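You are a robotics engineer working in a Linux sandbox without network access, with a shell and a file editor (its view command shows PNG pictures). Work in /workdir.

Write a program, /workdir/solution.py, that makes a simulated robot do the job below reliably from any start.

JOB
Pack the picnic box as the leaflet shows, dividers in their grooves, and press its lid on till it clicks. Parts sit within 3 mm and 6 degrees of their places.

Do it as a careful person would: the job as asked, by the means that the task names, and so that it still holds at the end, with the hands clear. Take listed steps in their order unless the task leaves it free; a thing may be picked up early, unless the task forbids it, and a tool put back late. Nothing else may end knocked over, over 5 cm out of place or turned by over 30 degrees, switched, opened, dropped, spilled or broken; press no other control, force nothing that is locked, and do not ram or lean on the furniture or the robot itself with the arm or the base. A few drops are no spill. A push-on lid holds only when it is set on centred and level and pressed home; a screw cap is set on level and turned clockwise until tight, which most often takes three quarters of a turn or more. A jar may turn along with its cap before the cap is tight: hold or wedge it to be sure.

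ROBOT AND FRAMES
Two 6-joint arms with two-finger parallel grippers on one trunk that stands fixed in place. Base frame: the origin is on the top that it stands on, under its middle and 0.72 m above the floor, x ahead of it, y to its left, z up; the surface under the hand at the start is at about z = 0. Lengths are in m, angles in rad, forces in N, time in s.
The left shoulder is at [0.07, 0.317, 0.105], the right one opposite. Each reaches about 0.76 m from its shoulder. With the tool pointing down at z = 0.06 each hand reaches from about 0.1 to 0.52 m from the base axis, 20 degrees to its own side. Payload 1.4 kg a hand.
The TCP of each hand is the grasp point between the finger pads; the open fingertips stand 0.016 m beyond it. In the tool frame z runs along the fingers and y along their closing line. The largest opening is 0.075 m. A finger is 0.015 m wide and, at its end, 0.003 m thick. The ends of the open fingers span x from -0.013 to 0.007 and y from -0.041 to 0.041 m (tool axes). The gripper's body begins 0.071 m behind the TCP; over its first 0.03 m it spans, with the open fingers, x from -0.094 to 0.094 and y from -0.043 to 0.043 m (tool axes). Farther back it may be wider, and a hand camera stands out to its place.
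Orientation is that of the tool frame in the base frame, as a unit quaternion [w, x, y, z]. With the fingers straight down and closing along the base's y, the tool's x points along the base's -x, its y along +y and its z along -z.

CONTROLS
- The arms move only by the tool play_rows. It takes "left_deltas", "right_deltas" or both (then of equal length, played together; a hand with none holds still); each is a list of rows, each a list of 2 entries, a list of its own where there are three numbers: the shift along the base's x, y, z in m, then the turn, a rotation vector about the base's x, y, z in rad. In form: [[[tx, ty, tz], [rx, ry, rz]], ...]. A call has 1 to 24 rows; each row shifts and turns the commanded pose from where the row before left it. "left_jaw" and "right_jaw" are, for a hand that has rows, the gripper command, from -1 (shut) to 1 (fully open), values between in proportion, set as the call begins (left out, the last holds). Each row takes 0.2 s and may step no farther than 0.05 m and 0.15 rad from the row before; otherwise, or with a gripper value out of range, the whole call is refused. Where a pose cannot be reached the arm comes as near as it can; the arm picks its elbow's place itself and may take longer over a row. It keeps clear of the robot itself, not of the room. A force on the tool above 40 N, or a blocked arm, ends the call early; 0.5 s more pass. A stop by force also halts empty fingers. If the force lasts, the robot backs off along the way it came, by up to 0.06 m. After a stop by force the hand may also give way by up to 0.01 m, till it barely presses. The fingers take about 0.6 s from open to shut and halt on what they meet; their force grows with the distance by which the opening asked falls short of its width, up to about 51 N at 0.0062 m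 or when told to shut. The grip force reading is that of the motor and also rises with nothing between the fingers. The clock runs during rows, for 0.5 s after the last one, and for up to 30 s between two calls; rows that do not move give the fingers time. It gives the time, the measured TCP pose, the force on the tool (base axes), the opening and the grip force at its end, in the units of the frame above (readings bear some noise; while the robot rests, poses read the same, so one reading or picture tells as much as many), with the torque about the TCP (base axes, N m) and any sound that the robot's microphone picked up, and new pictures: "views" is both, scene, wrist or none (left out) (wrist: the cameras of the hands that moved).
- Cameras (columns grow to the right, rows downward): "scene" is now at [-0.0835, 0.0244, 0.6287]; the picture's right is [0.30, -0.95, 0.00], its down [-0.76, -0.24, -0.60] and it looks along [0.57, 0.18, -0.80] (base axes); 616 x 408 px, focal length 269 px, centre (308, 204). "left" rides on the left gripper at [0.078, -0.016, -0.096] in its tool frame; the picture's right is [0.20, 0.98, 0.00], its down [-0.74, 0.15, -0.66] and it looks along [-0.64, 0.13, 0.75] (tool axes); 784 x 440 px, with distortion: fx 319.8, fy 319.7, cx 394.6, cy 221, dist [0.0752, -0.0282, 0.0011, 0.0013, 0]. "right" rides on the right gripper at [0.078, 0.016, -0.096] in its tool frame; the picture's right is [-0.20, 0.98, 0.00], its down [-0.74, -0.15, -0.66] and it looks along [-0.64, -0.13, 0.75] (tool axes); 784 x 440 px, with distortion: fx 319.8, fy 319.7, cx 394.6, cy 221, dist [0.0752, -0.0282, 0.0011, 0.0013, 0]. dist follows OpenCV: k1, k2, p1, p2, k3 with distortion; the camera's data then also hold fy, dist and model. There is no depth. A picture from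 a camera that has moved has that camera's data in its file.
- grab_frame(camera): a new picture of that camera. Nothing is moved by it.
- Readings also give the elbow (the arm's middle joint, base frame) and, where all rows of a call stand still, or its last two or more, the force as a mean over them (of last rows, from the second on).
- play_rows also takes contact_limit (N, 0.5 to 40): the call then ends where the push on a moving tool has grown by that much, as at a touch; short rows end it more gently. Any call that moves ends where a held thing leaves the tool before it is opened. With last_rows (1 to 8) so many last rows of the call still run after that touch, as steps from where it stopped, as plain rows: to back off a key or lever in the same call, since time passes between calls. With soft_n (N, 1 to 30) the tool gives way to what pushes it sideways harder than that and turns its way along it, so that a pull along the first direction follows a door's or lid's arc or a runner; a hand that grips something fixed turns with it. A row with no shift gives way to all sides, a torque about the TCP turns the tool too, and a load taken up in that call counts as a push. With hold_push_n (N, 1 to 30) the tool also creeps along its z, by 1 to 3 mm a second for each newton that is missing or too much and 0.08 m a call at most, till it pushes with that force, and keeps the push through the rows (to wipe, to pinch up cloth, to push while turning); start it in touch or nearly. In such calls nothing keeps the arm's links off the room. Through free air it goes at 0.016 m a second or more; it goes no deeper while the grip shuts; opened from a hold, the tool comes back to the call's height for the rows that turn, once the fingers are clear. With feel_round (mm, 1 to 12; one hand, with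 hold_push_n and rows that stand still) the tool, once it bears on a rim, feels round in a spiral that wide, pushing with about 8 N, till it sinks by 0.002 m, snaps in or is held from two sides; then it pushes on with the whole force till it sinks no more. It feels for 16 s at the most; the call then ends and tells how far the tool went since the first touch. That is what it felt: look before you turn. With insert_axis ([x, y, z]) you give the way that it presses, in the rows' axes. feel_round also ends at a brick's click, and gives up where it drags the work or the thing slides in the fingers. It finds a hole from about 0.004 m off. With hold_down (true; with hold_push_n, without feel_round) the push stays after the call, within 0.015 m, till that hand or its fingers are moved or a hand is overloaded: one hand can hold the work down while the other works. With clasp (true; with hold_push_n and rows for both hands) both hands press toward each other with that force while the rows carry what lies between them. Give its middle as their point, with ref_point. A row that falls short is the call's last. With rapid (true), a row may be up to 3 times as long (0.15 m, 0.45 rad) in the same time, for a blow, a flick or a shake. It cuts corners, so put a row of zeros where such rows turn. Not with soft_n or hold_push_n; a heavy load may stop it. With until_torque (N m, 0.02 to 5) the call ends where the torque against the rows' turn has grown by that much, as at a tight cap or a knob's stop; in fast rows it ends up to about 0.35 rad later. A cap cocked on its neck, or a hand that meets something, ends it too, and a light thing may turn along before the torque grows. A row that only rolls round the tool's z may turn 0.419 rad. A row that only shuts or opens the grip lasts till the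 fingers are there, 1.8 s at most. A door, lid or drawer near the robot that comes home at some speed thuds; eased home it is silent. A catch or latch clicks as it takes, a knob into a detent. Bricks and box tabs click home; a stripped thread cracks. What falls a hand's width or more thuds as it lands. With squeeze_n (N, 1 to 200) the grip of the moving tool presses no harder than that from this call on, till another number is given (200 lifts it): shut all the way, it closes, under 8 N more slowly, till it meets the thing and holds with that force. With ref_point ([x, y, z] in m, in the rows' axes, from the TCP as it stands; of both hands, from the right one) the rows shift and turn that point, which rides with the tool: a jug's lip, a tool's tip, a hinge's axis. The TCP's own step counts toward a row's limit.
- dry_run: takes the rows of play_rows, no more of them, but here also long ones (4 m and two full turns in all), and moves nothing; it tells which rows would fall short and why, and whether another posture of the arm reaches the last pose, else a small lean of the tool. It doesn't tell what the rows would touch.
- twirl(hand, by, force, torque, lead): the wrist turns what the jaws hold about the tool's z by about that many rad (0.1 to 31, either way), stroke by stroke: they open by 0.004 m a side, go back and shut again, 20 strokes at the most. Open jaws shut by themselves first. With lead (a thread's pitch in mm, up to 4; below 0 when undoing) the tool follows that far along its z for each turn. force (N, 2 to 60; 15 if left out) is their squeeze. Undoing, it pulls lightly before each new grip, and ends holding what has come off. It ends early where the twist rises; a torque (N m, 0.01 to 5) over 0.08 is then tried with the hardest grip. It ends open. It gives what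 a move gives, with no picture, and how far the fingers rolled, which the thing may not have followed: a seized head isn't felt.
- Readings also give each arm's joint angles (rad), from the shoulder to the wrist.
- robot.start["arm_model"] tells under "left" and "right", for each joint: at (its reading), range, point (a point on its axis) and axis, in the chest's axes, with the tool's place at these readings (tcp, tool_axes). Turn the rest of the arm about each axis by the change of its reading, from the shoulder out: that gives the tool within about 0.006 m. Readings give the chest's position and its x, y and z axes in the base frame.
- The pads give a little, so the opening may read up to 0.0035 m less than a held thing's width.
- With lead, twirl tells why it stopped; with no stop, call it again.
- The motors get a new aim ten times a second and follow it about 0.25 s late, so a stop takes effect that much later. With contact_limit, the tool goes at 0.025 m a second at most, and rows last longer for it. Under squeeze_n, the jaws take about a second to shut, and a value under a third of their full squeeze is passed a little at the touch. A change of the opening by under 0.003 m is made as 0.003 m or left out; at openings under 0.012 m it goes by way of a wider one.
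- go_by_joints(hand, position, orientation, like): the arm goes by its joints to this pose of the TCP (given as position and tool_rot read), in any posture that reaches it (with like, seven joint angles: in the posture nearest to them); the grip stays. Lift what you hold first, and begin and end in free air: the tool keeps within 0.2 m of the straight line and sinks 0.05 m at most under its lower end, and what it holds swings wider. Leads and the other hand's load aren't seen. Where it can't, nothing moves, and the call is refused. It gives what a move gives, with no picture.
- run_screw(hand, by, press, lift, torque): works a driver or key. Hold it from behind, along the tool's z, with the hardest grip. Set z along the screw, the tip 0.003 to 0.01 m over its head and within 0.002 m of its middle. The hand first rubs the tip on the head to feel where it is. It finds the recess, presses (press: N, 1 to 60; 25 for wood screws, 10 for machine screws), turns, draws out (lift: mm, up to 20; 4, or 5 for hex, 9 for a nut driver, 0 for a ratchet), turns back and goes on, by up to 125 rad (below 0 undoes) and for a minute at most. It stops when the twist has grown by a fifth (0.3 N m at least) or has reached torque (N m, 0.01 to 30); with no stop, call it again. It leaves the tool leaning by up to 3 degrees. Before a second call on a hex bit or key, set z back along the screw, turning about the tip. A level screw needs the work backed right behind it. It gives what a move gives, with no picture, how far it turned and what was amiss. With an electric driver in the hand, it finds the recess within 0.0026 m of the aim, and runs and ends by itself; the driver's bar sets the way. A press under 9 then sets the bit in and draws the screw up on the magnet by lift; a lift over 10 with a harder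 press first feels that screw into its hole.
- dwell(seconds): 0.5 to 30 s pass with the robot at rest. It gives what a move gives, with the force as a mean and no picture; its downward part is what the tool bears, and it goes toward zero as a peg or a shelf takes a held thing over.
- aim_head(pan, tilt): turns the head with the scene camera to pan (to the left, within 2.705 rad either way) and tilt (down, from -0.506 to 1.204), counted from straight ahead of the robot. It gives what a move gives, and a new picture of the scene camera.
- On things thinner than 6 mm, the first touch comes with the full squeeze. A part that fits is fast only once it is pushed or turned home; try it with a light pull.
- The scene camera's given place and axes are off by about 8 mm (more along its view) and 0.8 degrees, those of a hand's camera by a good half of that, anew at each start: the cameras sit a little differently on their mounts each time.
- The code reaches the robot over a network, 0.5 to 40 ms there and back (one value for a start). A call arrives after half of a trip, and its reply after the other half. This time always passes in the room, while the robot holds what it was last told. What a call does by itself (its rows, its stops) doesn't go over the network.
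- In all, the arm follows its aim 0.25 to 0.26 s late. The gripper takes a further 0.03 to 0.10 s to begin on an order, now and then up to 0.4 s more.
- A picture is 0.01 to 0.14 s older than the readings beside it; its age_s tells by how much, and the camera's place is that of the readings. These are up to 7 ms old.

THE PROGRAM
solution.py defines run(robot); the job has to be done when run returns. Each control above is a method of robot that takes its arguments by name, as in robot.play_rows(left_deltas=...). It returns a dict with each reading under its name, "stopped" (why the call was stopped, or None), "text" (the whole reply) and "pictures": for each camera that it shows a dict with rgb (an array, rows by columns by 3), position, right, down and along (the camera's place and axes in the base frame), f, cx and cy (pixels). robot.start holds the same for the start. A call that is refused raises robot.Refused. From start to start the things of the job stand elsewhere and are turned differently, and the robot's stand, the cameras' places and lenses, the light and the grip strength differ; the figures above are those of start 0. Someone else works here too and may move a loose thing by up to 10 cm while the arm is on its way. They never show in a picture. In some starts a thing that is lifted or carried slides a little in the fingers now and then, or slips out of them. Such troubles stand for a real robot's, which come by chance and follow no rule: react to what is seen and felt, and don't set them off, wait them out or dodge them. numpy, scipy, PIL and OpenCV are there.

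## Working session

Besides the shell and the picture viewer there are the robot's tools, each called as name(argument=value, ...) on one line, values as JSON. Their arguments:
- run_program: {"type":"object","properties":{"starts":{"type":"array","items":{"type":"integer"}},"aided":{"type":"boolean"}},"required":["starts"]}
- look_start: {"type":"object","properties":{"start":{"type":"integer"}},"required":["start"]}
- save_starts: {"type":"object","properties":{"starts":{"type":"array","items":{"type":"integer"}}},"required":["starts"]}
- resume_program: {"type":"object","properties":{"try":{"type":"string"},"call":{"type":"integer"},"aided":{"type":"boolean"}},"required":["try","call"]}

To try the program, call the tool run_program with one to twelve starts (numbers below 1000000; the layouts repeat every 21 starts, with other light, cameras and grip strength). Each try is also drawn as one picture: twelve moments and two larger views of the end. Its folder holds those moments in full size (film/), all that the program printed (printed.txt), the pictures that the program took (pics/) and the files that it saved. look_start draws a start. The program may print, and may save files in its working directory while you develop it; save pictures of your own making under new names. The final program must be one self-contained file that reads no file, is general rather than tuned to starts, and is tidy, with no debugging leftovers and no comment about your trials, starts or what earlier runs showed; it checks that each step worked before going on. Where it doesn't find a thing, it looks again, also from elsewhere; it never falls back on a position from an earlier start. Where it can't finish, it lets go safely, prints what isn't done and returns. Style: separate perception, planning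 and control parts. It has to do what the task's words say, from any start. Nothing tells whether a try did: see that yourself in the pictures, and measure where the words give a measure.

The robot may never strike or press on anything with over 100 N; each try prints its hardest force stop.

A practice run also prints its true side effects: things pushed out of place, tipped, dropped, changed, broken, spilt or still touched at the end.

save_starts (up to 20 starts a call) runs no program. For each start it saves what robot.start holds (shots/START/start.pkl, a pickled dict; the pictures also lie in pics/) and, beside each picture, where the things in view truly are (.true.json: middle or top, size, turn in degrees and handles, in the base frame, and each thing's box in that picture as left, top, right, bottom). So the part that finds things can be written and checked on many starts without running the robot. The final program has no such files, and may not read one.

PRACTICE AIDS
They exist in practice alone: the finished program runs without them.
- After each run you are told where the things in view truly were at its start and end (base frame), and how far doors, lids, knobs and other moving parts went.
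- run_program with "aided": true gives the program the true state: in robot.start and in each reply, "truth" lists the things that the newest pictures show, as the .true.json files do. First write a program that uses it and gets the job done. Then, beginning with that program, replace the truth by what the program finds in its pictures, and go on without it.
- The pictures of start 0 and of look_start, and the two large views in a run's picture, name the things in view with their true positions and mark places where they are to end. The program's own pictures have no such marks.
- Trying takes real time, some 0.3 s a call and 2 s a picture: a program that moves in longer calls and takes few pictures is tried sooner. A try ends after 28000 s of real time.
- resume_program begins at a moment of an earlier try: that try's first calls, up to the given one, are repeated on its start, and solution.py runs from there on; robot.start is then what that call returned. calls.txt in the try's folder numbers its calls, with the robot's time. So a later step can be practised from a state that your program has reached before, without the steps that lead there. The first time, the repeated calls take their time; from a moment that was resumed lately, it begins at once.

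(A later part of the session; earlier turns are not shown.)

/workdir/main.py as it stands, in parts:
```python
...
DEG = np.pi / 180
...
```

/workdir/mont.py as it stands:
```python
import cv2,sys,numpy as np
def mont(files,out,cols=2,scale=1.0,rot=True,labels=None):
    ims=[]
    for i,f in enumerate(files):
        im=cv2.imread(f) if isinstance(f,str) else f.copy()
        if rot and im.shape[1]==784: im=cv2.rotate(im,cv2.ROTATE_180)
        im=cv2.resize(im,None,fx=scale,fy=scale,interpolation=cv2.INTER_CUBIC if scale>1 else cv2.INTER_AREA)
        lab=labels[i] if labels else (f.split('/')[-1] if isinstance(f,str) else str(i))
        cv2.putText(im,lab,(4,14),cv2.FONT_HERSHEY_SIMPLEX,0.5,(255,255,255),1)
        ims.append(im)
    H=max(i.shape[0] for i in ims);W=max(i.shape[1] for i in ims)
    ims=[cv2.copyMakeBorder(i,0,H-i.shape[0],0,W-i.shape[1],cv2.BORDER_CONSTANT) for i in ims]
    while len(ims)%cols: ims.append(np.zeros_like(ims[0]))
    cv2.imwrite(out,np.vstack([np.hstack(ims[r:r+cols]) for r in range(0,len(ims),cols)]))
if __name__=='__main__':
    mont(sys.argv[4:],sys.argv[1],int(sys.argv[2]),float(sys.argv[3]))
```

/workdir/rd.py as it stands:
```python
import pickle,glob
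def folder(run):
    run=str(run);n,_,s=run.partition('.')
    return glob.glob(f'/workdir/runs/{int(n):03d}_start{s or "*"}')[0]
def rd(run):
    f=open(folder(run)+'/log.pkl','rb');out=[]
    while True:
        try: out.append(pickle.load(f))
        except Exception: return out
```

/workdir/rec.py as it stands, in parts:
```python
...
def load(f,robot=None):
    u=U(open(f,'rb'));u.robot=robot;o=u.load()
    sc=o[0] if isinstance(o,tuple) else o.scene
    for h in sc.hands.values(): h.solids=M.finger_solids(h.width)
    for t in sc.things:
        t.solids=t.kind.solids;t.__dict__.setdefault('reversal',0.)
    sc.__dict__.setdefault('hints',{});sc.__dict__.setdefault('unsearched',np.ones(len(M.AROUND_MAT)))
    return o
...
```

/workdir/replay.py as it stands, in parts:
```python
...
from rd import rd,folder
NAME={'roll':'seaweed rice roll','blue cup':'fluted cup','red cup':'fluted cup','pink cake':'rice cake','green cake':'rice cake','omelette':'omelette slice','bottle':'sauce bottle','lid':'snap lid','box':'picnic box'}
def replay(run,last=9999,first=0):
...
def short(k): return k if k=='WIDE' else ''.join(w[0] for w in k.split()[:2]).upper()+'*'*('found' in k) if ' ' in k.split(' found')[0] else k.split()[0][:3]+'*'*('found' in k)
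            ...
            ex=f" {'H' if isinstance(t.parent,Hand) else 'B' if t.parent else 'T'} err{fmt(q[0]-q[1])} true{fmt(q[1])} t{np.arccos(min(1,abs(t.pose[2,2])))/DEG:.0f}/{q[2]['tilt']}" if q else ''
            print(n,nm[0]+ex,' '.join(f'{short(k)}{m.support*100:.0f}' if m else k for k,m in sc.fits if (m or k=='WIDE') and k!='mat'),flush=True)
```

View /workdir/v/a.png

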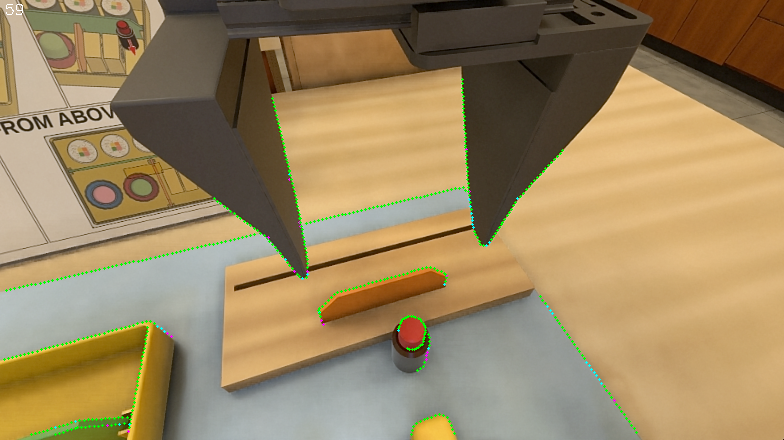

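```bash
cd /workdir; sed -n '/def observe/,/def _slacks/p' src/d_scene.py | sed -n '27,140p'; grep -v "   slide\|   miss" runs/034_start70/dev.txt | awk '$1<=1 || ($1>=178 && $1<=300)' | grep -v "look left.*box" | cut -c1-190 | head -90
```

```text
                  if (t.lost or (self.close and not t.sure)) and not isinstance(t.parent, Hand)]
        for kind in dict.fromkeys(t.kind for t in sought):
            self._search([t for t in sought if t.kind is kind])
        if not self.rack.sure:
            self._find_rack()
        for thing in self.parts:
            if self.close and self.shows(thing) and thing.toppled and not isinstance(thing.parent, Hand):
                thing.reversal += self._weigh_ends(thing)
        if self.focus and self.focus.lost:
            self._note_searched()

    # ---- what a picture should show ---------------------------------------------------

    def _others(self, *but):
        """Everything else that can hide a thing, as (solid, pose in the camera's frame)."""
        view = inverse(self.camera.pose)
        nodes = [t for t in self.things if t.known and t is not self.mat] + list(self.hands.values())
        nodes = [node for node in nodes if node not in but]
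        poses = [view @ node.pose for node in nodes]
        return [(solid, pose) for node, pose in zip(nodes, poses) for solid in node.solids if solid.paint != "clear"]

    def _limbs(self):
        view = inverse(self.camera.pose)
        return [(solid, view @ hand.linkage.links(hand.joints)[link]) for hand in self.hands.values() for link, solid in LIMBS]

    def _relation(self, node):
        """A node's pose in the camera's frame, its twist per error, and that twist's covariance."""
        slopes = adjoint(inverse(node.pose)) @ (node.slopes() - self.camera.slopes())
        return inverse(self.camera.pose) @ node.pose, slopes, slopes @ self.belief.cov @ slopes.T

    def _on_level(self, pixels, height):
        """Where the sight lines through pixels meet a level plane."""
        eye = self.camera.pose
        rays = self.picture.rays(np.asarray(pixels, float)) @ eye[:3, :3].T
        return eye[:3, 3] + rays * ((height - eye[2, 3]) / rays[:, 2:].clip(max=-1e-3))

    def _blobs(self, mask, height, least):
        """The patches of a mask, each as a sample of its points on a level plane and its area there."""
        count, labels, stats, _ = cv2.connectedComponentsWithStats(mask.astype("u1"))
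        for label in range(1, count):
            x, y, width, rows, size = stats[label]
            if size >= least:
                pixels = np.argwhere(labels[y:y + rows, x:x + width] == label)[::size // 1500 + 1, ::-1] + (x, y)
                points = self._on_level(pixels, height)
                depth = carry(inverse(self.camera.pose), points)[:, 2].mean()
                yield points, size * (depth / self.picture.focal[0]) ** 2

    def _balance(self, name):
        """Set the camera's white balance from the bare mat; tells whether it changed."""
        grid = np.stack(np.meshgrid(np.arange(-0.38, 0.39, 0.01), np.arange(-0.13, 0.14, 0.01), [0.006]), -1)
        points = carry(inverse(self.camera.pose) @ self.mat.pose, grid.reshape(-1, 3))
        points = points[self.picture.shows(self.picture.pixels(points))]
        points = points[~hidden(points, self._others(self.mat), 8 * MM)]
        pixels = self.picture.pixels(points)[None]
        bare = probe(self.picture.paint("mat"), pixels)[0] > 0.2 if len(points) else np.zeros(0, bool)
        if bare.sum() < 120:
            return False
        gain = MAT_COLOUR / np.median(probe(self.picture.raw, pixels)[0][bare], axis=0)
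        changed = abs(gain / self.gains[name] - 1).max() > 0.05
        self.gains[name] = (gain + self.gains[name]) / 2 if self.close and not changed else gain
        return changed

    # ---- following known things -------------------------------------------------------

    def _accept(self, match, slopes, pose, middle, radius):
        """Fuse a match, allowing for small faults of the shape and the lens."""
        blur = 0.12 * MM + 0.15 * norm((pose @ shift(*middle))[:3, 3]) / self.picture.focal[0]
        change = adjoint(shift(*middle))
        floor = change @ np.diag(np.repeat([blur, blur / radius], 3) ** 2) @ change.T
        soften = np.linalg.inv(np.eye(6) + match.information @ floor)
        self.belief.update(slopes, soften @ match.information, soften @ match.pull)

    def _calibrate(self):
        """Learn from the fingers how a hand's camera sits on its mount."""
        hand = self.camera.parent
        if hand is None or hand.width < 20 * MM or np.trace(self.belief.cov[self.camera.slot, self.camera.slot]) < 1e-6:
            return
        pose, slopes, covariance = self._relation(hand)
        match = fit(self.picture, hand.solids, pose, covariance, self._others(hand), rounds=7)
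        self.fits.append(("fingers", match))  #DEV
        if match and match.count > 120 and match.support > 0.8:
            self._accept(match, slopes, pose, np.zeros(3), 0.05)

    def _regain(self):
        """If the mat is out of place in a hand's picture, see whether the arm stands higher or lower than believed."""
        hand, others, belief = self.camera.parent, self._others(self.mat), self.belief
        match = hand and self._track(self.mat, others)
        if not match or match.count < 60 or match.support > 0.55:
            return
        best, plain, cov = (0.75, belief.mean.copy(), belief.cov.copy()), belief.mean.copy(), belief.cov
        belief.fade(hand.play, np.ones(6), np.diag((np.array([0.5, 1.5, 1.5, 1.5, 0.5, 0.5]) * DEG) ** 2))
        for droop in (0, -1.5, 1.5, -3, 3):
            belief.mean[hand.play] = plain[hand.play] + droop * DEG * np.array([0, 1, 1, 1, 0, 0])
            match = self._track(self.mat, others)
            if match and match.count > 60 and match.support > best[0]:
                best = match.support, belief.mean.copy(), cov
        _, belief.mean, belief.cov = best
        self.fits.append(("REGAIN %.2f" % best[0], match))  #DEV

    def _track(self, thing, others, slack=np.zeros(6)):
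        """Fit a thing near where it is believed to be, allowing it to have strayed by a slack."""
        pose, _, covariance = self._relation(thing)
        covariance = covariance + doubt(thing.kind, thing.base, slack)
        outline = Outline(self.picture, thing.solids, pose, others)
        if len(outline) < 16:
            return None
        moves = outline.slopes(pose)
        reach = 3 * np.sqrt(((moves @ covariance) * moves).sum(1)).max()
        starts = [None]
        if reach > 6 and thing.kind is not MAT:
            starts = [slide_onto(self.picture, thing.solids, pose, others, min(reach, 70))[0]]
        if thing.kind in DIVIDERS and slack.any():
            starts += [pose @ shift(k * slack[0]) for k in (-2, -1, 1, 2)]
        if thing.kind.mark.blends and slack.any():
   0    0.0    12   look scene 5.7s mat 0.88/170 | leaflet 0.94/124 | box found 1.83 0.89/55 | lid found 1.60 0.92/184 | long divider fou 0.78/41 | short divider fo 0.95/40 | roll found 1.83
   0    0.0    12 ===  box
 179  285.2   702    travel [-0.3  0.2 -0.4 -0.4 -0.3 10.6]
 180  285.2   705 DONE short divider 0.19 [-0.5  0.2 -0.1 -0.2  0.4  0.4]
 180  285.2   705 ===  short divider
 180  285.2   705 PACKED short divider 0.19
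 180  285.2   705 ===  roll
 182  288.3   708    travel [ 2.4  0.9  0.6  2.7 -9.1 -7.4]
 185  290.3   713    travel [ 1.1 -0.3  0.8 -2.4 -5.6  5.4]
 186  290.3   715 SETBACK it was something else
 186  290.3   715 ===  roll
 188  292.9   718    travel [ 0.9 -0.3  1.8  2.4 -2.  -8.2]
 189  292.9   721   look left 0.9s fingers 0.96/157 | mat 0.70/120 | lid found 1.41 0.77/232 | roll found 1.73 0.97/68
 191  295.1   724    travel [-0.  -0.7 -0.5 -0.9  0.6 -5.1]
 192  295.1   727   look left 0.3s fingers 0.96/157 | mat 0.67/107 | roll 0.93/57 | WIDE | lid 0.95/237
 192  295.1   727 SETBACK it was something else
 192  295.1   727 ===  roll
 194  296.9   730    travel [-0.2 -0.1 -0.5  0.7  3.6 -1.5]
 195  296.9   733   look left 0.7s fingers 0.95/157 | mat 0.76/133 | WIDE | roll 1.00/71 | WIDE | lid 0.94/230 | roll found 1.67 1.00/67
 197  299.3   736    travel [ 0.8 -0.9 -0.7 -3.2 -4.   2. ]
 198  299.3   739   look left 0.4s fingers 0.95/157 | mat 0.72/132 | roll 1.00/59 | roll 0.98/47 | lid 0.93/305
 198  299.3   739 SETBACK it was something else
 198  299.3   739 ===  roll
 198  299.3   740 pick roll left [0.9 8.3] [487.7 607.2  13.7] tilt 20 True
 200  302.1   744    travel [  0.   -3.2   1.2  -3.3   2.4 -10. ]
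 201  302.1   747   look left 0.4s fingers 0.94/173 | mat 0.56/116 | roll 0.79/90 | WIDE | roll 0.91/78 | lid 0.92/301 | roll found 1.63 0.96/67
 204  305.2   755   look left 1.0s fingers 0.95/167 | REGAIN 0.84 0.54/139 | mat 0.56/94 | WIDE | roll 0.98/90 | WIDE | roll 1.00/80 | roll 0.11/38 | WIDE | lid 0.96/270 | roll found 1.04 0.
 206  308.4   762   look left 0.5s fingers 0.91/161 | mat 0.72/111 | WIDE | roll 0.99/96 | WIDE | roll 1.00/68 | roll 0.35/20 | lid 0.94/234 | roll found 1.02 0.58/55
 207  310.7   765  nip 10.3 1 5.1 3.2
 209  313.4   771  nip 10.3 1 2.9 0.9
 212  316.6   780 bring room 3.698817385437576
 213  319.7   787    travel [ -0.9  -3.3  -1.3  -1.6  -3.5 -16.6]
 223  330.5   823 DONE roll 0.44 [-0.7 -1.1  0.1 -0.3  0.  -0. ]
 223  330.5   823 ===  roll
 223  330.5   823 PACKED roll 0.44
 223  330.5   823 ===  roll
 223  330.5   823 pick roll left [2.7 4.9] [561.9 566.5  11.1] tilt 28 True
 225  334.3   830    travel [-0.4  0.5 -0.4  3.4  2.3  0.2]
 226  334.3   834   look left 0.9s fingers 0.91/173 | REGAIN 0.84 0.48/146 | mat 0.75/148 | WIDE | roll 1.00/88 | roll 0.16/51 | WIDE | lid 0.95/384
 226  334.3   834 SETBACK no grip reaches it
 226  334.3   834 ===  roll
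 229  338.6   841    travel [-2.3 -0.5 -5.9 -1.  18.5  2.5]
 230  338.6   844   look left 0.7s fingers 0.95/174 | mat 0.61/136 | WIDE | lid 0.98/329 | roll found 1.63 0.97/66 | roll found 1.63 1.00/73
 230  338.6   844 pick roll left [ 2.5 10. ] [560.3 570.2  20.8] tilt 30 True
 232  341.2   848    travel [-0.7 -2.  -1.  -3.4  1.7 -2.7]
 233  341.2   850   look left 0.3s fingers 0.91/174 | mat 0.62/115 | WIDE | roll 1.00/91 | roll 0.42/53 | lid 0.93/353
 236  344.0   857   look left 0.3s fingers 0.93/166 | mat 0.55/134 | roll 1.00/92 | WIDE | roll 0.92/36 | lid 0.96/385
 238  346.4   863   look left 0.4s fingers 0.93/166 | mat 0.62/120 | roll 1.00/93 | roll 1.00/35 | lid 0.97/371
 240  348.4   868   look left 0.6s fingers 0.95/166 | mat 0.75/116 | WIDE | roll 0.97/93 | roll 0.26/34 | WIDE | lid 0.96/374 | roll found 1.03 0.68/75
 241  351.3   874  nip 10.0 1 5.3 2.6
 243  354.0   881  nip 10.0 1 2.2 0.4
 246  356.9   887 bring room 1.1718629115365051
 247  360.1   895    travel [  0.3  -0.6   0.9 -10.8  -7.7   0.7]
 259  374.0   940 DONE roll 0.45 [-0.8 -1.1 -0.  -0.   0.1  0. ]
 259  374.0   940 ===  roll
 259  374.0   940 PACKED roll 0.45
 259  374.0   940 ===  roll
 261  378.4   947    travel [ 1.2 -1.9 -0.4  2.5  7.6 -3.8]
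 262  378.4   950   look left 0.8s fingers 0.94/174 | REGAIN 0.91 0.60/117 | mat 0.91/116 | roll 0.03/37 | lid 0.36/206
 265  381.7   955    travel [-0.   0.7 -1.7  3.6 -0.4 -2.7]
 266  381.7   958   look left 0.6s fingers 0.95/175 | mat 0.90/111 | roll 0.13/38 | WIDE | lid 0.68/152
 267  383.5   962   look scene 0.8s blue cup 0.17/40 | red cup 0.30/40 | pink cake 0.05/40 | omelette 1.00/30 | omelette 0.30/30 | bottle 0.60/48 | roll found 1.36 0.92/24 | roll found 1.26 
 270  387.3   969    travel [  4.9  -4.2 -10.4  -2.4  12.4  -5.7]
 271  387.3   971   look left 0.1s fingers 0.94/175
 273  388.8   973    travel [ 2.2 -1.5 -3.9 -2.2 10.1 -4.9]
 274  388.8   976   look left 0.2s fingers 0.86/175
 274  388.8   976 SETBACK it was something else
 274  388.8   976 ===  roll
 276  390.6   979    travel [  1.5  -3.6 -14.8 -10.7  28.4  -3.4]
 277  390.6   982   look left 0.1s fingers 0.86/175
 279  392.4   988    travel [ 0.5 -1.2 -1.6 -1.6  5.5  1.5]
 280  392.4   991   look left 0.2s fingers 0.85/175
 281  393.7   995   look scene 0.4s blue cup 1.00/40 | red cup 0.25/40 | pink cake 0.97/40 | omelette 1.00/29 | omelette 0.34/29 | bottle 0.60/48 | red cup found 2. 1.00/40
 282  398.5  1002    travel [-0.2 -1.1 -0.5 -1.9  4.9  0.2]
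 283  399.6  1004    travel [-0.8  0.9 -0.8 -0.6  0.8 -8.4]
 284  400.7  1007   look scene 0.3s blue cup 0.79/39 | red cup 1.00/40 | pink cake 0.95/40 | omelette 1.00/29 | omelette 0.28/29 | bottle 0.54/48
 285  402.4  1012   look scene 0.5s blue cup 0.30/37 | red cup 0.25/40 | pink cake 0.17/40 | omelette 0.45/29 | omelette 1.00/29 | bottle 0.96/57 | roll found 1.66 0.83/52 | roll found 1.46 
 287  405.4  1017    travel [ 1.2 -0.1 -0.   1.1  0.1 -3.3]
 290  408.8  1026    travel [ 0.6 -0.8  1.7 -7.8 -0.8  6.6]
 291  408.8  1028 SETBACK it was something else
 291  408.8  1028 ===  roll
 293  412.1  1033    travel [-0.1  0.2 -1.1  1.   2.8 -3.8]
 296  416.1  1043    travel [ 1.3 -0.1  0.9 -5.6 -5.8  0.7]
 298  418.1  1050   look scene 0.6s blue cup 0.25/40 | red cup 0.10/40 | pink cake 0.28/40 | omelette 1.00/29 | omelette 0.28/29 | bottle 0.58/48 | blue cup found 1 0.68/40 | red cup found 2
 299  421.2  1054    travel [ 0.9  0.9  0.6 -2.2 -3.  -7.4]
 300  422.3  1056    travel [-0.8  0.9 -1.3 -0.4  2.7 -8.3]
```

```bash
cd /workdir; python3 rv.py 34.70 2 616 408 0:308:204 2>&1 | tail -3
```

```text
(no output)
```

View /workdir/v/a.png

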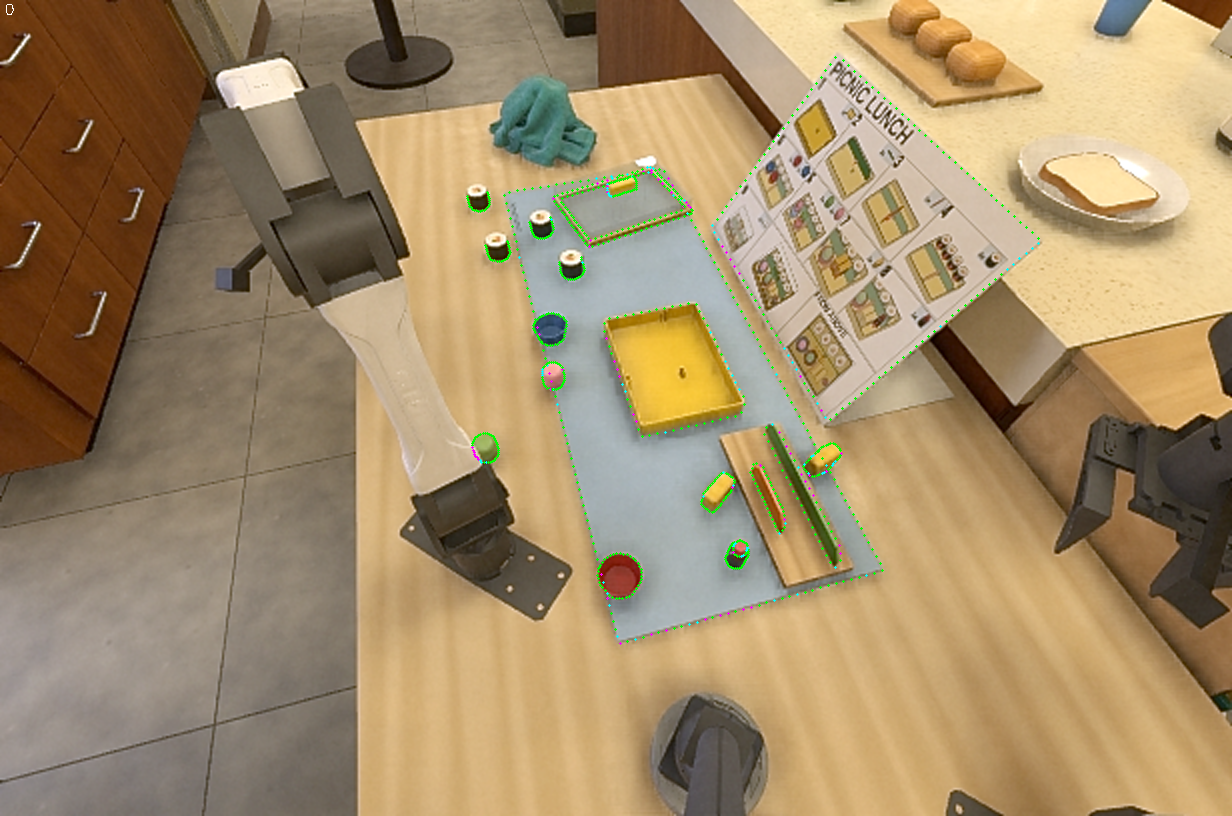

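```bash
cd /workdir; cat > cal.py <<'E'
import rec,main as M,numpy as np,glob,sys
from main import *
from rd import folder
np.set_printoptions(precision=1,linewidth=200,suppress=True)
a=[int(x) for x in sys.argv[2:]]+[0,9999][len(sys.argv)-2:]
for f in sorted(glob.glob(folder(sys.argv[1])+'/snap/cp*.pkl')):
    if not a[0]<=int(f[-8:-4])<=a[1]: continue
    sc=rec.load(f).scene;m=sc.belief.mean
    for h in sc.hands.values():
        if abs(m[h.offsets]).max()>0: print(f[-8:-4],h.name[0],'foot',m[h.footing][:3]*1e3,m[h.footing][3:]/DEG,'off',m[h.offsets]/DEG,'soft',m[h.softness][1:5]*1e3,'cam',m[h.camera.slot][:3]*1e3,m[h.camera.slot][3:]/DEG)
E
python3 cal.py 34.70 0 300; grep -v "   slide\|   miss" runs/034_start70/dev.txt | awk '$1>1 && $1<=110' | cut -c1-170 | sed 's/long divider/LD/;s/short divider/SD/;s/look left//' | head -70
```

```text
0006 l foot [11.9 19.2  5.9] [-0.7  0.1  0. ] off [ 0.1  1.9 -0.9  0.3  0.6 -2.2] soft [ 2.2 -1.9  5.6 -0.8] cam [ -5.    2.  -18.7] [-0.3  0.7  0.6]
0100 l foot [22.4 10.3 -0.6] [-0.8 -1.3 -0.1] off [-0.2  0.9 -0.5  2.   0.6 -1.6] soft [ 1.5  1.6 16.1  0.8] cam [ -4.9   1.7 -18.8] [-0.4  0.7  0.5]
0100 r foot [ 6.9  5.1 -0.3] [-0.   0.2  0.1] off [ 0.4  0.1 -0.4 -0.6  0.4  0.1] soft [ 0.  -0.9 -0.5 -0.1] cam [-0.7 -2.4 -3.5] [ 0.1 -0.3  0.3]
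0180 l foot [23.2  8.5 -2.8] [-0.6 -1.5 -0. ] off [-0.   0.5 -0.7  2.4  0.3 -1.8] soft [ 2.1  2.2 13.3  1.6] cam [ -4.9   1.7 -18.9] [-0.4  0.6  0.4]
0180 r foot [ 6.4  4.7 -0.4] [-0.1  0.   0.1] off [ 0.3  0.3 -0.5 -0.6  0.5  0.3] soft [-0.  -1.1 -0.4 -0.1] cam [-0.6 -2.4 -3.5] [ 0.1 -0.3  0.3]
0186 l foot [23.2  8.4 -2.9] [-0.6 -1.5  0. ] off [ 0.   0.5 -0.8  2.5  0.3 -1.8] soft [ 1.8  2.2 14.2  1.6] cam [ -5.    1.7 -18.9] [-0.4  0.7  0.4]
0186 r foot [ 6.6  4.7 -0.4] [-0.1  0.1  0.1] off [ 0.3  0.3 -0.5 -0.6  0.6  0.3] soft [-0.  -1.1 -0.4 -0.1] cam [-0.6 -2.4 -3.5] [ 0.1 -0.3  0.3]
0192 l foot [22.9  7.7 -3.4] [-0.6 -1.5  0. ] off [ 0.1  0.5 -0.8  2.6  0.3 -1.9] soft [ 1.7  2.2 15.2  1.6] cam [ -5.    1.7 -18.9] [-0.4  0.7  0.4]
0192 r foot [ 6.5  4.4 -0.5] [-0.   0.1  0.1] off [ 0.3  0.3 -0.5 -0.6  0.6  0.3] soft [-0.  -1.1 -0.4 -0.1] cam [-0.6 -2.4 -3.5] [ 0.1 -0.3  0.3]
0198 l foot [22.7  7.5 -3.5] [-0.5 -1.5  0. ] off [ 0.1  0.5 -0.8  2.6  0.3 -1.9] soft [ 1.5  2.1 15.1  1.5] cam [ -5.    1.7 -18.9] [-0.4  0.7  0.4]
0198 r foot [ 6.4  4.3 -0.5] [-0.   0.1  0.1] off [ 0.3  0.3 -0.5 -0.6  0.6  0.3] soft [-0.  -1.1 -0.4 -0.1] cam [-0.6 -2.4 -3.5] [ 0.1 -0.3  0.3]
0223 l foot [22.2  5.9 -3.8] [-0.4 -1.4  0.1] off [ 0.2  0.6 -0.6  2.7  0.2 -2. ] soft [ 1.   1.9 19.9 -0.2] cam [ -5.    1.6 -18.9] [-0.5  0.7  0.4]
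0223 r foot [ 6.6  3.6 -0.8] [-0.   0.1  0.1] off [ 0.4  0.2 -0.4 -0.7  0.6  0.3] soft [-0.  -0.9 -0.4 -0.1] cam [-0.6 -2.4 -3.5] [ 0.1 -0.3  0.3]
0226 l foot [22.3  5.7 -3.7] [-0.4 -1.4  0.1] off [ 0.2  0.6 -0.6  2.6  0.2 -2. ] soft [ 0.9  2.1 19.9 -0.3] cam [ -5.    1.6 -18.9] [-0.5  0.7  0.4]
0226 r foot [ 6.6  3.6 -0.8] [-0.   0.1  0.1] off [ 0.4  0.2 -0.4 -0.7  0.6  0.3] soft [-0.  -0.9 -0.4 -0.1] cam [-0.6 -2.4 -3.5] [ 0.1 -0.3  0.3]
0259 l foot [21.1  4.3 -3.2] [-0.4 -1.4  0.1] off [ 0.3  0.6 -0.6  2.5  0.1 -2.1] soft [ 0.7  2.6 23.2 -0.8] cam [ -5.    1.5 -18.9] [-0.5  0.7  0.4]
0259 r foot [ 6.1  2.8 -0.9] [0.  0.1 0.1] off [ 0.4  0.1 -0.4 -0.7  0.6  0.3] soft [ 0.  -0.8 -0.5 -0.1] cam [-0.6 -2.4 -3.5] [ 0.1 -0.3  0.3]
0274 l foot [21.   4.3 -3.2] [-0.4 -1.4  0.1] off [ 0.3  0.6 -0.7  2.5  0.1 -2.1] soft [ 0.8  2.8 23.6 -0.4] cam [ -5.    1.5 -18.9] [-0.5  0.7  0.4]
0274 r foot [ 6.1  2.8 -0.9] [0.  0.1 0.1] off [ 0.4  0.2 -0.4 -0.7  0.6  0.3] soft [ 0.  -0.9 -0.4 -0.1] cam [-0.6 -2.4 -3.5] [ 0.1 -0.3  0.3]
0291 l foot [21.   4.3 -3.2] [-0.4 -1.5  0.1] off [ 0.3  0.6 -0.7  2.5  0.1 -2.1] soft [ 0.8  2.7 23.3 -0.9] cam [ -5.    1.5 -18.9] [-0.5  0.7  0.4]
0291 r foot [ 6.1  2.8 -0.9] [0.  0.1 0.1] off [ 0.4  0.2 -0.4 -0.7  0.6  0.3] soft [ 0.  -0.9 -0.5 -0.1] cam [-0.6 -2.4 -3.5] [ 0.1 -0.3  0.3]
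   2    9.7    24    travel [ 1.7  0.6 -0.1  0.6 -4.4 -0.2]
   3    9.7    27    1.3s fingers 0.94/157 | mat 0.90/84 | WIDE | box 0.84/208
   5   14.9    33    travel [ 1.4 -0.3  1.1 -5.8 -7.6  5.1]
   6   14.9    36    0.4s fingers 0.95/159 | mat 0.94/125 | box 0.96/165
   6   14.9    36 REVIEW 
   6   14.9    36 ===  LD
   7   17.8    40    travel [ 1.3  2.1 -0.7 -0.3 -4.2  7.3]
   9   21.6    46    travel [ 0.8 -0.5 -0.6 -1.7 -4.4 -9.3]
  10   21.6    48    0.6s fingers 0.95/157 | mat 0.63/146 | WIDE | box 0.96/82
  11   25.7    53    travel [-2.6  0.1  2.5 -6.5 10.6 -7.3]
  13   29.1    58    travel [-0.6  0.6 -0.7 -4.6  3.8 -1. ]
  14   29.1    61   look right 0.4s fingers 0.96/164 | mat 0.74/142 | box 0.94/64
  15   30.6    64   look scene 0.2s SD 0.81/21 | roll 0.18/17 | blue cup 1.00/36 | red cup 1.00/40 | pink cake 0.97/40 | green cake 0.50/40 | omelette 1.00/40 
  16   32.0    65    travel [-0.5  0.   2.1 -4.   1.9 -3.1]
  17   35.4    69    travel [-0.2  0.9  0.3  0.7 -3.5  1.6]
  18   36.4    72   look scene 0.2s SD 0.76/21 | blue cup 1.00/37 | red cup 1.00/40 | pink cake 0.97/40 | green cake 0.47/40 | omelette 0.97/33 | omelette 1.00
  19   38.0    76   look scene 0.9s SD 0.76/21 | roll 0.52/23 | blue cup 0.25/36 | red cup 0.25/40 | pink cake 0.28/40 | green cake 0.03/40 | omelette 0.39/33 
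  21   43.9    84    travel [-0.1  0.5 -0.7 -3.4 -6.1  6.1]
  22   43.9    87   look right 0.8s fingers 0.96/164 | REGAIN 0.75 0.53/226 | mat 0.52/271 | box 0.99/89
  24   48.1    92    travel [-1.1  0.3  0.7  1.9  1.1 -6.9]
  25   48.1    94   look right 0.6s fingers 0.97/164 | mat 0.80/128 | box 0.87/46
  26   50.5    99   look scene 0.7s SD 0.10/21 | blue cup 0.37/35 | red cup 0.00/40 | pink cake 0.17/40 | bottle 0.54/46 | lid 0.47/142 | red cup found 2. 1.00
  27   52.6   103   look scene 0.5s SD 0.90/21 | blue cup 0.44/36 | red cup 0.23/40 | pink cake 0.20/40 | green cake 0.25/40 | bottle 0.40/48 | lid 0.69/48 | r
  29   56.1   108    travel [ 1.7 -0.8  0.4  4.1 -2.3 -3.1]
  30   56.1   112    0.3s fingers 0.94/157 | mat 0.59/100
  32   57.8   114    travel [-0.2  0.   1.6 -1.7  3.4 -7.5]
  33   57.8   117   look right 0.9s fingers 0.96/164 | mat 0.80/126 | box 0.82/45
  35   60.8   121    travel [-1.1 -1.3 -1.1 -2.   5.4 -3. ]
  36   60.8   123    0.4s fingers 0.94/159 | mat 0.86/140
  37   64.4   129    travel [ 0.2  0.6  1.4  1.  -5.8  5.7]
  39   68.4   136    travel [ 0.2 -0.7  0.5 -5.6 -0.7  0.7]
  40   68.4   138    0.8s fingers 0.96/157 | mat 0.78/129 | box 0.80/116 | LD fou 0.92/97
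  42   70.5   141    travel [ 0.4 -1.4 -1.1 -2.9  3.9 -0.5]
  43   70.5   144    0.9s fingers 0.94/158 | mat 0.80/136 | box 0.78/129 | LD fou 0.86/105
  44   74.6   149    travel [-1.  -0.6  1.2 -6.  -1.3  7.3]
  46   78.2   154    travel [ 1.2  0.8 -0.2 -6.8  2.  -4.3]
  47   78.2   157   look right 0.5s fingers 0.95/164 | mat 0.91/128 | box 0.98/62
  47   78.2   157 pick LD left [0.3 7.8] [308.1  30.8  26.1] tilt 0 True
  48   82.3   162    travel [ 0.6  1.9 -0.1  0.6  0.2 11.3]
  50   85.3   166    travel [ 0.5 -1.1  1.2 -5.  -1.4  2.1]
  51   85.3   168    0.4s mat 0.88/116 | box 0.97/33 | LD 0.98/109
  54   87.8   173    0.4s mat 0.90/109 | box 0.90/31 | LD 0.95/136
  56   90.2   177    0.4s mat 0.85/110 | box 1.00/19 | LD 0.96/150
  58   92.2   182    0.5s mat 0.85/106 | box 0.95/20 | LD 0.96/156
  59   94.4   186  holds 2.4 2.8 [34.6]
  61   96.3   191 bring room 10.0
  62  101.4   203    travel [-0.4  0.2 -0.7 -5.  -7.1 -7.2]
  63  101.4   206    0.5s mat 0.86/172 | box 0.89/168 | LD 1.00/99
  65  104.3   214    0.4s mat 0.84/171 | box 0.93/197 | LD 1.00/99
  67  106.4   218  holds 2.4 2.8 [31.3]
  68  106.4   221    0.5s mat 0.87/167 | box 0.88/211 | LD 0.99/99
  68  106.4   221    seated [-0.   0.  -0.9  1.5 -0.6 -3.7] [-1.1 -0.1  1.1]
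  70  108.9   227 bring room 4.499257150100789
  71  113.9   240    travel [-0.   0.  -0.1  2.   3.5  1.3]
  72  113.9   241    0.3s mat 0.89/160 | box 0.92/144 | LD 0.99/103
  74  116.5   250    0.5s mat 0.86/148 | WIDE | box 0.95/154 | LD 0.97/103
  76  118.6   257    0.3s mat 0.85/148 | box 0.96/156 | LD 0.96/103
  78  120.7   263    0.3s mat 0.85/143 | box 0.98/159 | LD 0.97/104
  80  122.6   270    0.4s mat 0.87/142 | box 0.94/160 | LD 0.99/104
  82  127.2   285    0.3s mat 0.88/143 | box 0.97/159 | LD 0.97/104
  82  127.2   285    home [ 2.5 21.5] [-1.7  0.1 21.5 -0.1  2.8  0.1]
  84  131.7   300    0.4s mat 0.87/143 | box 0.96/159 | LD 0.96/104
  84  131.7   300    home [ 2.8 22.5] [-2.1 -0.4 22.5  0.1  2.5  0.2]
  86  136.2   315    0.3s mat 0.90/143 | box 0.97/158 | LD 0.98/104
  86  136.2   315    home [ 2.1 21.7] [-1.2 -0.  21.7  0.   2.8  0.2]
  88  138.2   322    0.4s mat 0.87/144 | box 0.96/160 | LD 0.98/104
  90  140.2   330    0.3s mat 0.92/142 | box 0.92/159 | LD 0.97/104
  92  144.3   344    0.4s mat 0.87/140 | box 0.94/166 | LD 0.95/104
  92  144.3   344    in [ 0.1 12.6] [ 0.1 -0.3 12.6 -0.1  0.7 -0.1] [ 2.9 -0.3 -0.1]
  94  146.4   352    0.4s mat 0.87/140 | box 0.94/177 | LD 0.98/104
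```

```bash
cd /workdir; cat > a.py <<'E'
import rec,main as M,numpy as np,glob,sys
from main import *
np.set_printoptions(precision=1,linewidth=200,suppress=True)
for d in sorted(glob.glob('runs/03[134]_start*')):
    f=sorted(glob.glob(d+'/snap/0*l.pkl'))
    if len(f)<3: continue
    sc,nm,data,tr=rec.load(f[2]);h=sc.hands['left'];m=sc.belief.mean
    print(d[5:],'%.1f'%data['f'],data['rgb'].shape,'%.0f %.0f'%(data['cx'],data['cy']),np.array(data['dist'])*100,h.camera.base[:3,3]*1e3,'cam',m[h.camera.slot][:3]*1e3,m[h.camera.slot][3:]/DEG)
E
python3 a.py; python3 rv.py 34.70 1 784 440 3 10 30 40 2>&1 | tail -3
```

```text
031_start0 319.8 (440, 784, 3) 395 221 [ 7.5 -2.8  0.1  0.1  0. ] [ 78.3 -16.3 -95.6] cam [-1.4 -0.6 -0.5] [-0.1  0.4 -0.4]
031_start16 319.8 (440, 784, 3) 395 221 [ 7.5 -2.8  0.1  0.1  0. ] [ 78.3 -15.9 -95.8] cam [-0.7  0.9 -2.8] [-0.   0.8 -0. ]
031_start19 319.8 (440, 784, 3) 395 221 [ 7.5 -2.8  0.1  0.1  0. ] [ 77.9 -16.5 -95.9] cam [-2.8  0.5 -3.2] [-0.3  0.2  0.5]
031_start2 319.8 (440, 784, 3) 395 221 [ 7.5 -2.8  0.1  0.1  0. ] [ 78.5 -15.9 -96. ] cam [-5.7  0.1 -1.5] [-0.   0.6  0.2]
031_start4 319.8 (440, 784, 3) 395 221 [ 7.5 -2.8  0.1  0.1  0. ] [ 78.5 -16.2 -95.9] cam [ 4.4  4.7 -2.1] [-0.6  0.2 -0. ]
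031_start9 319.8 (440, 784, 3) 395 221 [ 7.5 -2.8  0.1  0.1  0. ] [ 78.3 -16.2 -96. ] cam [ 1.   3.5 -3.8] [-0.3 -0.  -0.5]
033_start15 319.8 (440, 784, 3) 395 221 [ 7.5 -2.8  0.1  0.1  0. ] [ 78.2 -16.1 -95.9] cam [-4.2 -1.9 -2.5] [-0.3  0.5  0.2]
033_start18 319.8 (440, 784, 3) 395 221 [ 7.5 -2.8  0.1  0.1  0. ] [ 78.4 -16.5 -95.9] cam [ 0.5 -0.6 -3. ] [-0.6  0.3 -0.4]
033_start19 319.8 (440, 784, 3) 395 221 [ 7.5 -2.8  0.1  0.1  0. ] [ 77.9 -16.5 -95.9] cam [-2.9  0.6 -3.2] [-0.3  0.3  0.4]
033_start20 319.8 (440, 784, 3) 395 221 [ 7.5 -2.8  0.1  0.1  0. ] [ 78.4 -16.2 -95.9] cam [-2.4 -5.4 -1.4] [-0.5  1.1  0.1]
033_start4 319.8 (440, 784, 3) 395 221 [ 7.5 -2.8  0.1  0.1  0. ] [ 78.5 -16.2 -95.9] cam [ 4.5  4.6 -2. ] [-0.6  0.1 -0. ]
033_start8 319.8 (440, 784, 3) 395 221 [ 7.5 -2.8  0.1  0.1  0. ] [ 78.2 -16.3 -96.1] cam [-2.5 -0.3  0.6] [-0.5 -0.1  0. ]
034_start19 319.8 (440, 784, 3) 395 221 [ 7.5 -2.8  0.1  0.1  0. ] [ 77.9 -16.5 -95.9] cam [-2.9  0.6 -3.2] [-0.3  0.3  0.4]
034_start64 319.8 (440, 784, 3) 395 221 [ 7.5 -2.8  0.1  0.1  0. ] [ 78.2 -15.9 -96.1] cam [-1.5  4.8 -3.8] [ 0.   0.5 -0.2]
034_start69 319.8 (440, 784, 3) 395 221 [ 7.5 -2.8  0.1  0.1  0. ] [ 78.3 -16.2 -95.7] cam [-1.2 -3.1  0.5] [ 0.1  0.3 -0.5]
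034_start70 319.8 (440, 784, 3) 395 221 [ 7.5 -2.8  0.1  0.1  0. ] [ 73.1 -14.9 -89.8] cam [ -5.    2.  -18.7] [-0.3  0.7  0.6]
034_start74 319.8 (440, 784, 3) 395 221 [ 7.5 -2.8  0.1  0.1  0. ] [ 78.5 -16.5 -95.8] cam [ -3.   -1.  -10.7] [-0.   0.1 -0.3]
034_start75 319.8 (440, 784, 3) 395 221 [ 7.5 -2.8  0.1  0.1  0. ] [ 78.4 -15.9 -95.7] cam [4.9 1.5 0.1] [-0.   0.5  0.3]
034_start80 319.8 (440, 784, 3) 395 221 [ 7.5 -2.8  0.1  0.1  0. ] [ 78.1 -16.1 -96.1] cam [-1.6 -1.6 -0.7] [-0.2  0.5  0.1]
```

View /workdir/v/a.png

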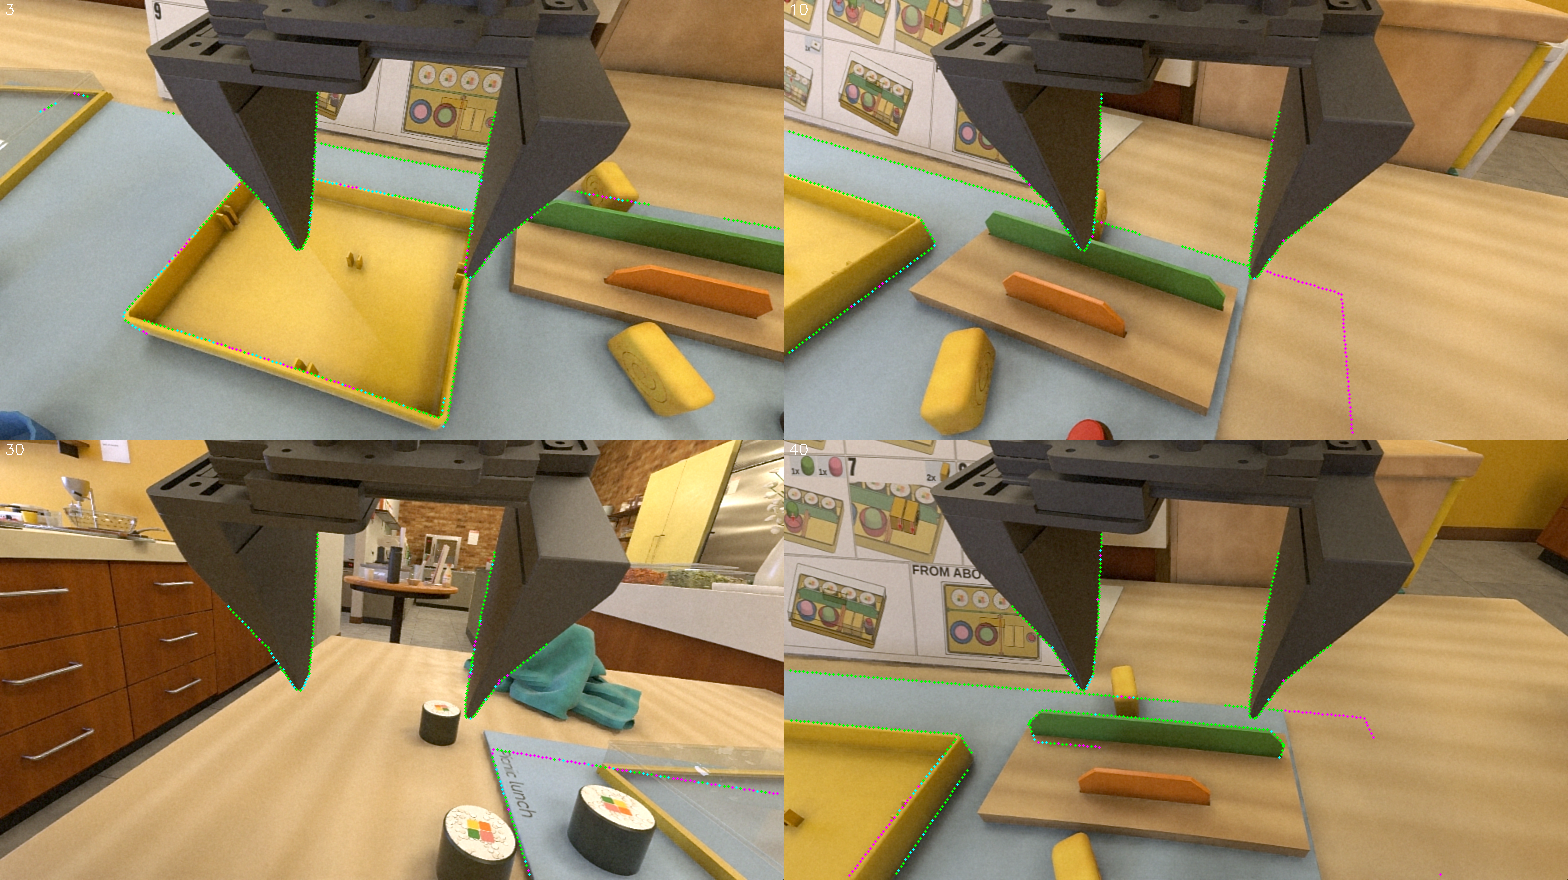

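```bash
cd /workdir; cat > bt.py <<'E'
"""bt.py run last [first]: believed minus true positions of mat, box, LD over a replay"""
import sys
from replay import *
np.set_printoptions(precision=1,linewidth=200,suppress=True)
T={}
for n,name,kw,r in rd(sys.argv[1]):
    if name!='event':
        for t in r.get('truth',[]):
            if 'centre' in t: T.setdefault(t['name'],np.array(t['centre']))
for n,nm,sc,truth in replay(sys.argv[1],int(sys.argv[2]),int(sys.argv[3]) if len(sys.argv)>3 else 0):
    m=sc.belief.mean;h=sc.hands['left'];sd=np.sqrt(np.diag(sc.belief.cov));c=sc.cameras['scene']
    print(n,nm[0],*[k+str((t.middle-T[q])[:2]*1e3) for k,t,q in (('mat',sc.mat,'picnic lunch kit board'),('box',sc.box,'picnic box'),('LD',sc.parts[0],'long divider')) if t.known and q in T],'foot',m[h.footing][:3]*1e3,'cam',m[h.camera.slot][:3]*1e3,'scene',m[c.slot][:3]*1e3,m[c.slot][3:]/DEG,' '.join(f'{short(k)}{m.support*100:.0f}' if m else k for k,m in sc.fits if (m or k=='WIDE'))[:60])
E
python3 bt.py 34.70 26; python3 bt.py 34.74 10;python3 bt.py 34.75 10; cat runs/034_start70/pics/000_left.json | head -40 | tr -d '\n ' | cut -c1-600; ls runs/034_start70/pics | head
```

```text
0 s mat[-34.  -35.2] box[-34.7 -34.1] LD[-32.8 -32.9] foot [0. 0. 0.] cam [0. 0. 0.] scene [  8.5  29.7 -30. ] [-0.4  0.3  0.7] mat88 lea94 box*89 lid*92 LD*78 SD*95 rol*100 rol*100 rol*10
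3 l mat[-34.2 -35.5] box[1.3 4.6] LD[-32.7 -33.3] foot [ 0.5  1.6 -0.4] cam [ -4.2   1.9 -18.7] scene [  8.8  29.8 -30.4] [-0.4  0.3  0.6] fin94 mat90 WIDE box84
6 l mat[-36.2 -37.1] box[18.9 21.1] LD[-32.2 -35.9] foot [11.9 19.2  5.9] cam [ -5.    2.  -18.7] scene [ 14.   31.4 -32.5] [-0.5 -0.   0.3] fin95 mat94 box96
10 l mat[-36.9 -36.5] box[ 8.4 12.8] LD[-32.4 -35.7] foot [16.8 16.8  3.2] cam [ -5.2   1.9 -18.8] scene [ 14.4  31.7 -32.7] [-0.5 -0.1  0.2] fin95 mat63 WIDE box96
14 r mat[-37.  -37.1] box[ 8.1 11.6] LD[-32.7 -36.1] foot [16.3 16.2  3.1] cam [ -5.2   1.9 -18.8] scene [ 14.4  32.  -33. ] [-0.5 -0.1  0.2] fin96 mat74 box94
15 s mat[-37.1 -37.6] box[ 8.  11.1] foot [16.3 15.5  3.1] cam [ -5.2   1.9 -18.8] scene [ 15.3  32.2 -33.8] [-0.5 -0.1  0.2] SD81 rol18 BC100 RC100 PC98 GC50 ome100 bot100 lid93
18 s mat[-37.4 -37.7] box[ 7.8 11.1] foot [16.1 15.4  3.1] cam [ -5.2   1.9 -18.8] scene [ 15.6  32.4 -34.1] [-0.5 -0.1  0.2] SD76 BC100 RC100 PC98 GC48 ome97 ome100 bot98 lid92
19 s mat[-36.2 -38.3] box[ 8.9 10.7] LD[-13.9 -49. ] foot [17.1 13.7  3. ] cam [ -5.2   1.9 -18.8] scene [ 15.1  34.6 -32.7] [-0.3  0.  -0.3] SD76 rol52 BC25 RC25 PC28 GC2 ome39 ome18 bot19 lid61 LD*96 
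22 r mat[-36.2 -38.3] box[ 8.9 10.7] LD[-14. -49.] foot [17.1 13.8  3. ] cam [ -5.2   1.9 -18.8] scene [ 15.1  34.6 -32.7] [-0.3  0.  -0.3] fin96 R053 mat52 box99
25 r mat[-36.2 -38.3] box[ 8.8 10.9] LD[-14. -49.] foot [17.1 13.8  2.9] cam [ -5.2   1.9 -18.8] scene [ 15.1  34.6 -32.7] [-0.3  0.  -0.3] fin97 mat80 box87
26 s mat[-36.1 -38.3] box[ 8.9 10.9] foot [17.2 13.9  3. ] cam [ -5.2   1.9 -18.8] scene [ 14.9  34.3 -32.7] [-0.3  0.  -0.3] SD10 BC37 RC0 PC18 bot54 lid47 RC*100 PC*98 GC*70
0 s mat[-17.8  -7.1] box[-16.2  -8.7] LD[-16.7  -6.1] foot [0. 0. 0.] cam [0. 0. 0.] scene [  4.2   9.3 -17.5] [ 0.1  0.2 -0.3] mat93 lea90 box*92 lid*91 LD*100 SD*98 rol*100 rol*100 rol*1
3 l mat[-16.3  -6.9] box[-15.3  -7.9] LD[-10.8  -4.3] foot [-5.6 -7.   0.8] cam [ -3.2  -1.  -10.6] scene [  3.9   8.6 -16.3] [ 0.1  0.3 -0.3] fin96 mat95 box93 LD*100 SD*74 ome*100 bot*89
6 l mat[-15.3  -6.3] box[-15.8  -7. ] LD[-11.4  -3.4] foot [ -7.5 -11.4  -1. ] cam [ -3.   -1.  -10.7] scene [  2.    9.3 -15.1] [ 0.2  0.3 -0.3] fin96 mat98 box100 RC*77
10 l mat[-14.8  -6.7] box[-15.5  -7.4] LD[-13.7  -7.8] foot [-11.2  -9.1  -0.3] cam [ -3.   -1.1 -10.7] scene [  3.4   9.4 -14.7] [ 0.2  0.3 -0.4] fin96 mat100 box55 bot81 LD*97 SD*93 ome*94
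0 s mat[-3.7 -1.5] box[-4.7 -1.9] LD[-7.1 -3. ] foot [0. 0. 0.] cam [0. 0. 0.] scene [6.6 7.4 3.2] [-0.5 -0.3  0.1] mat87 lea88 box*100 lid*90 LD*80 SD*98 rol*100 rol*96 rol*10
3 l mat[-4.7 -2.6] box[-5.6 -3.7] LD[-10.6  -9.5] foot [6.3 3.9 8. ] cam [5.  1.4 0.1] scene [9.7 7.8 2.6] [-0.5 -0.4 -0. ] fin95 mat92 box92 LD*100 SD*97 ome*99
6 l mat[-4.8 -2.3] box[-5.9 -3.3] LD[-10.8  -9.1] foot [6.1 3.2 7.2] cam [4.9 1.5 0.1] scene [9.2 7.9 2.6] [-0.5 -0.4 -0. ] fin95 mat98 box98 RC*85
10 l mat[-6.2 -3.5] box[-5.8 -3. ] LD[-6.8 -3.4] foot [11.1 -1.5  5.8] cam [4.7 1.5 0.1] scene [8.3 8.  0.3] [-0.5 -0.3  0.1] fin96 mat89 box89 LD*100 SD*91 bot*100
{"position":[0.1147,0.6107,0.2085],"right":[-0.2056,0.9786,0.0114],"down":[0.7424,0.1484,0.6534],"along":[0.6377,0.1428,-0.7569],"f":319.8,"cx":394.6,"cy":221.0,"fy":319.7,"dist":[0.0752,-0.0282,0.0011,0.0013,0],"model":"radial","age_s":0.051}
000_left.json
000_left.png
000_right.json
000_right.png
000_scene.json
000_scene.png
004_left.json
004_left.png
008_left.json
008_left.png
```

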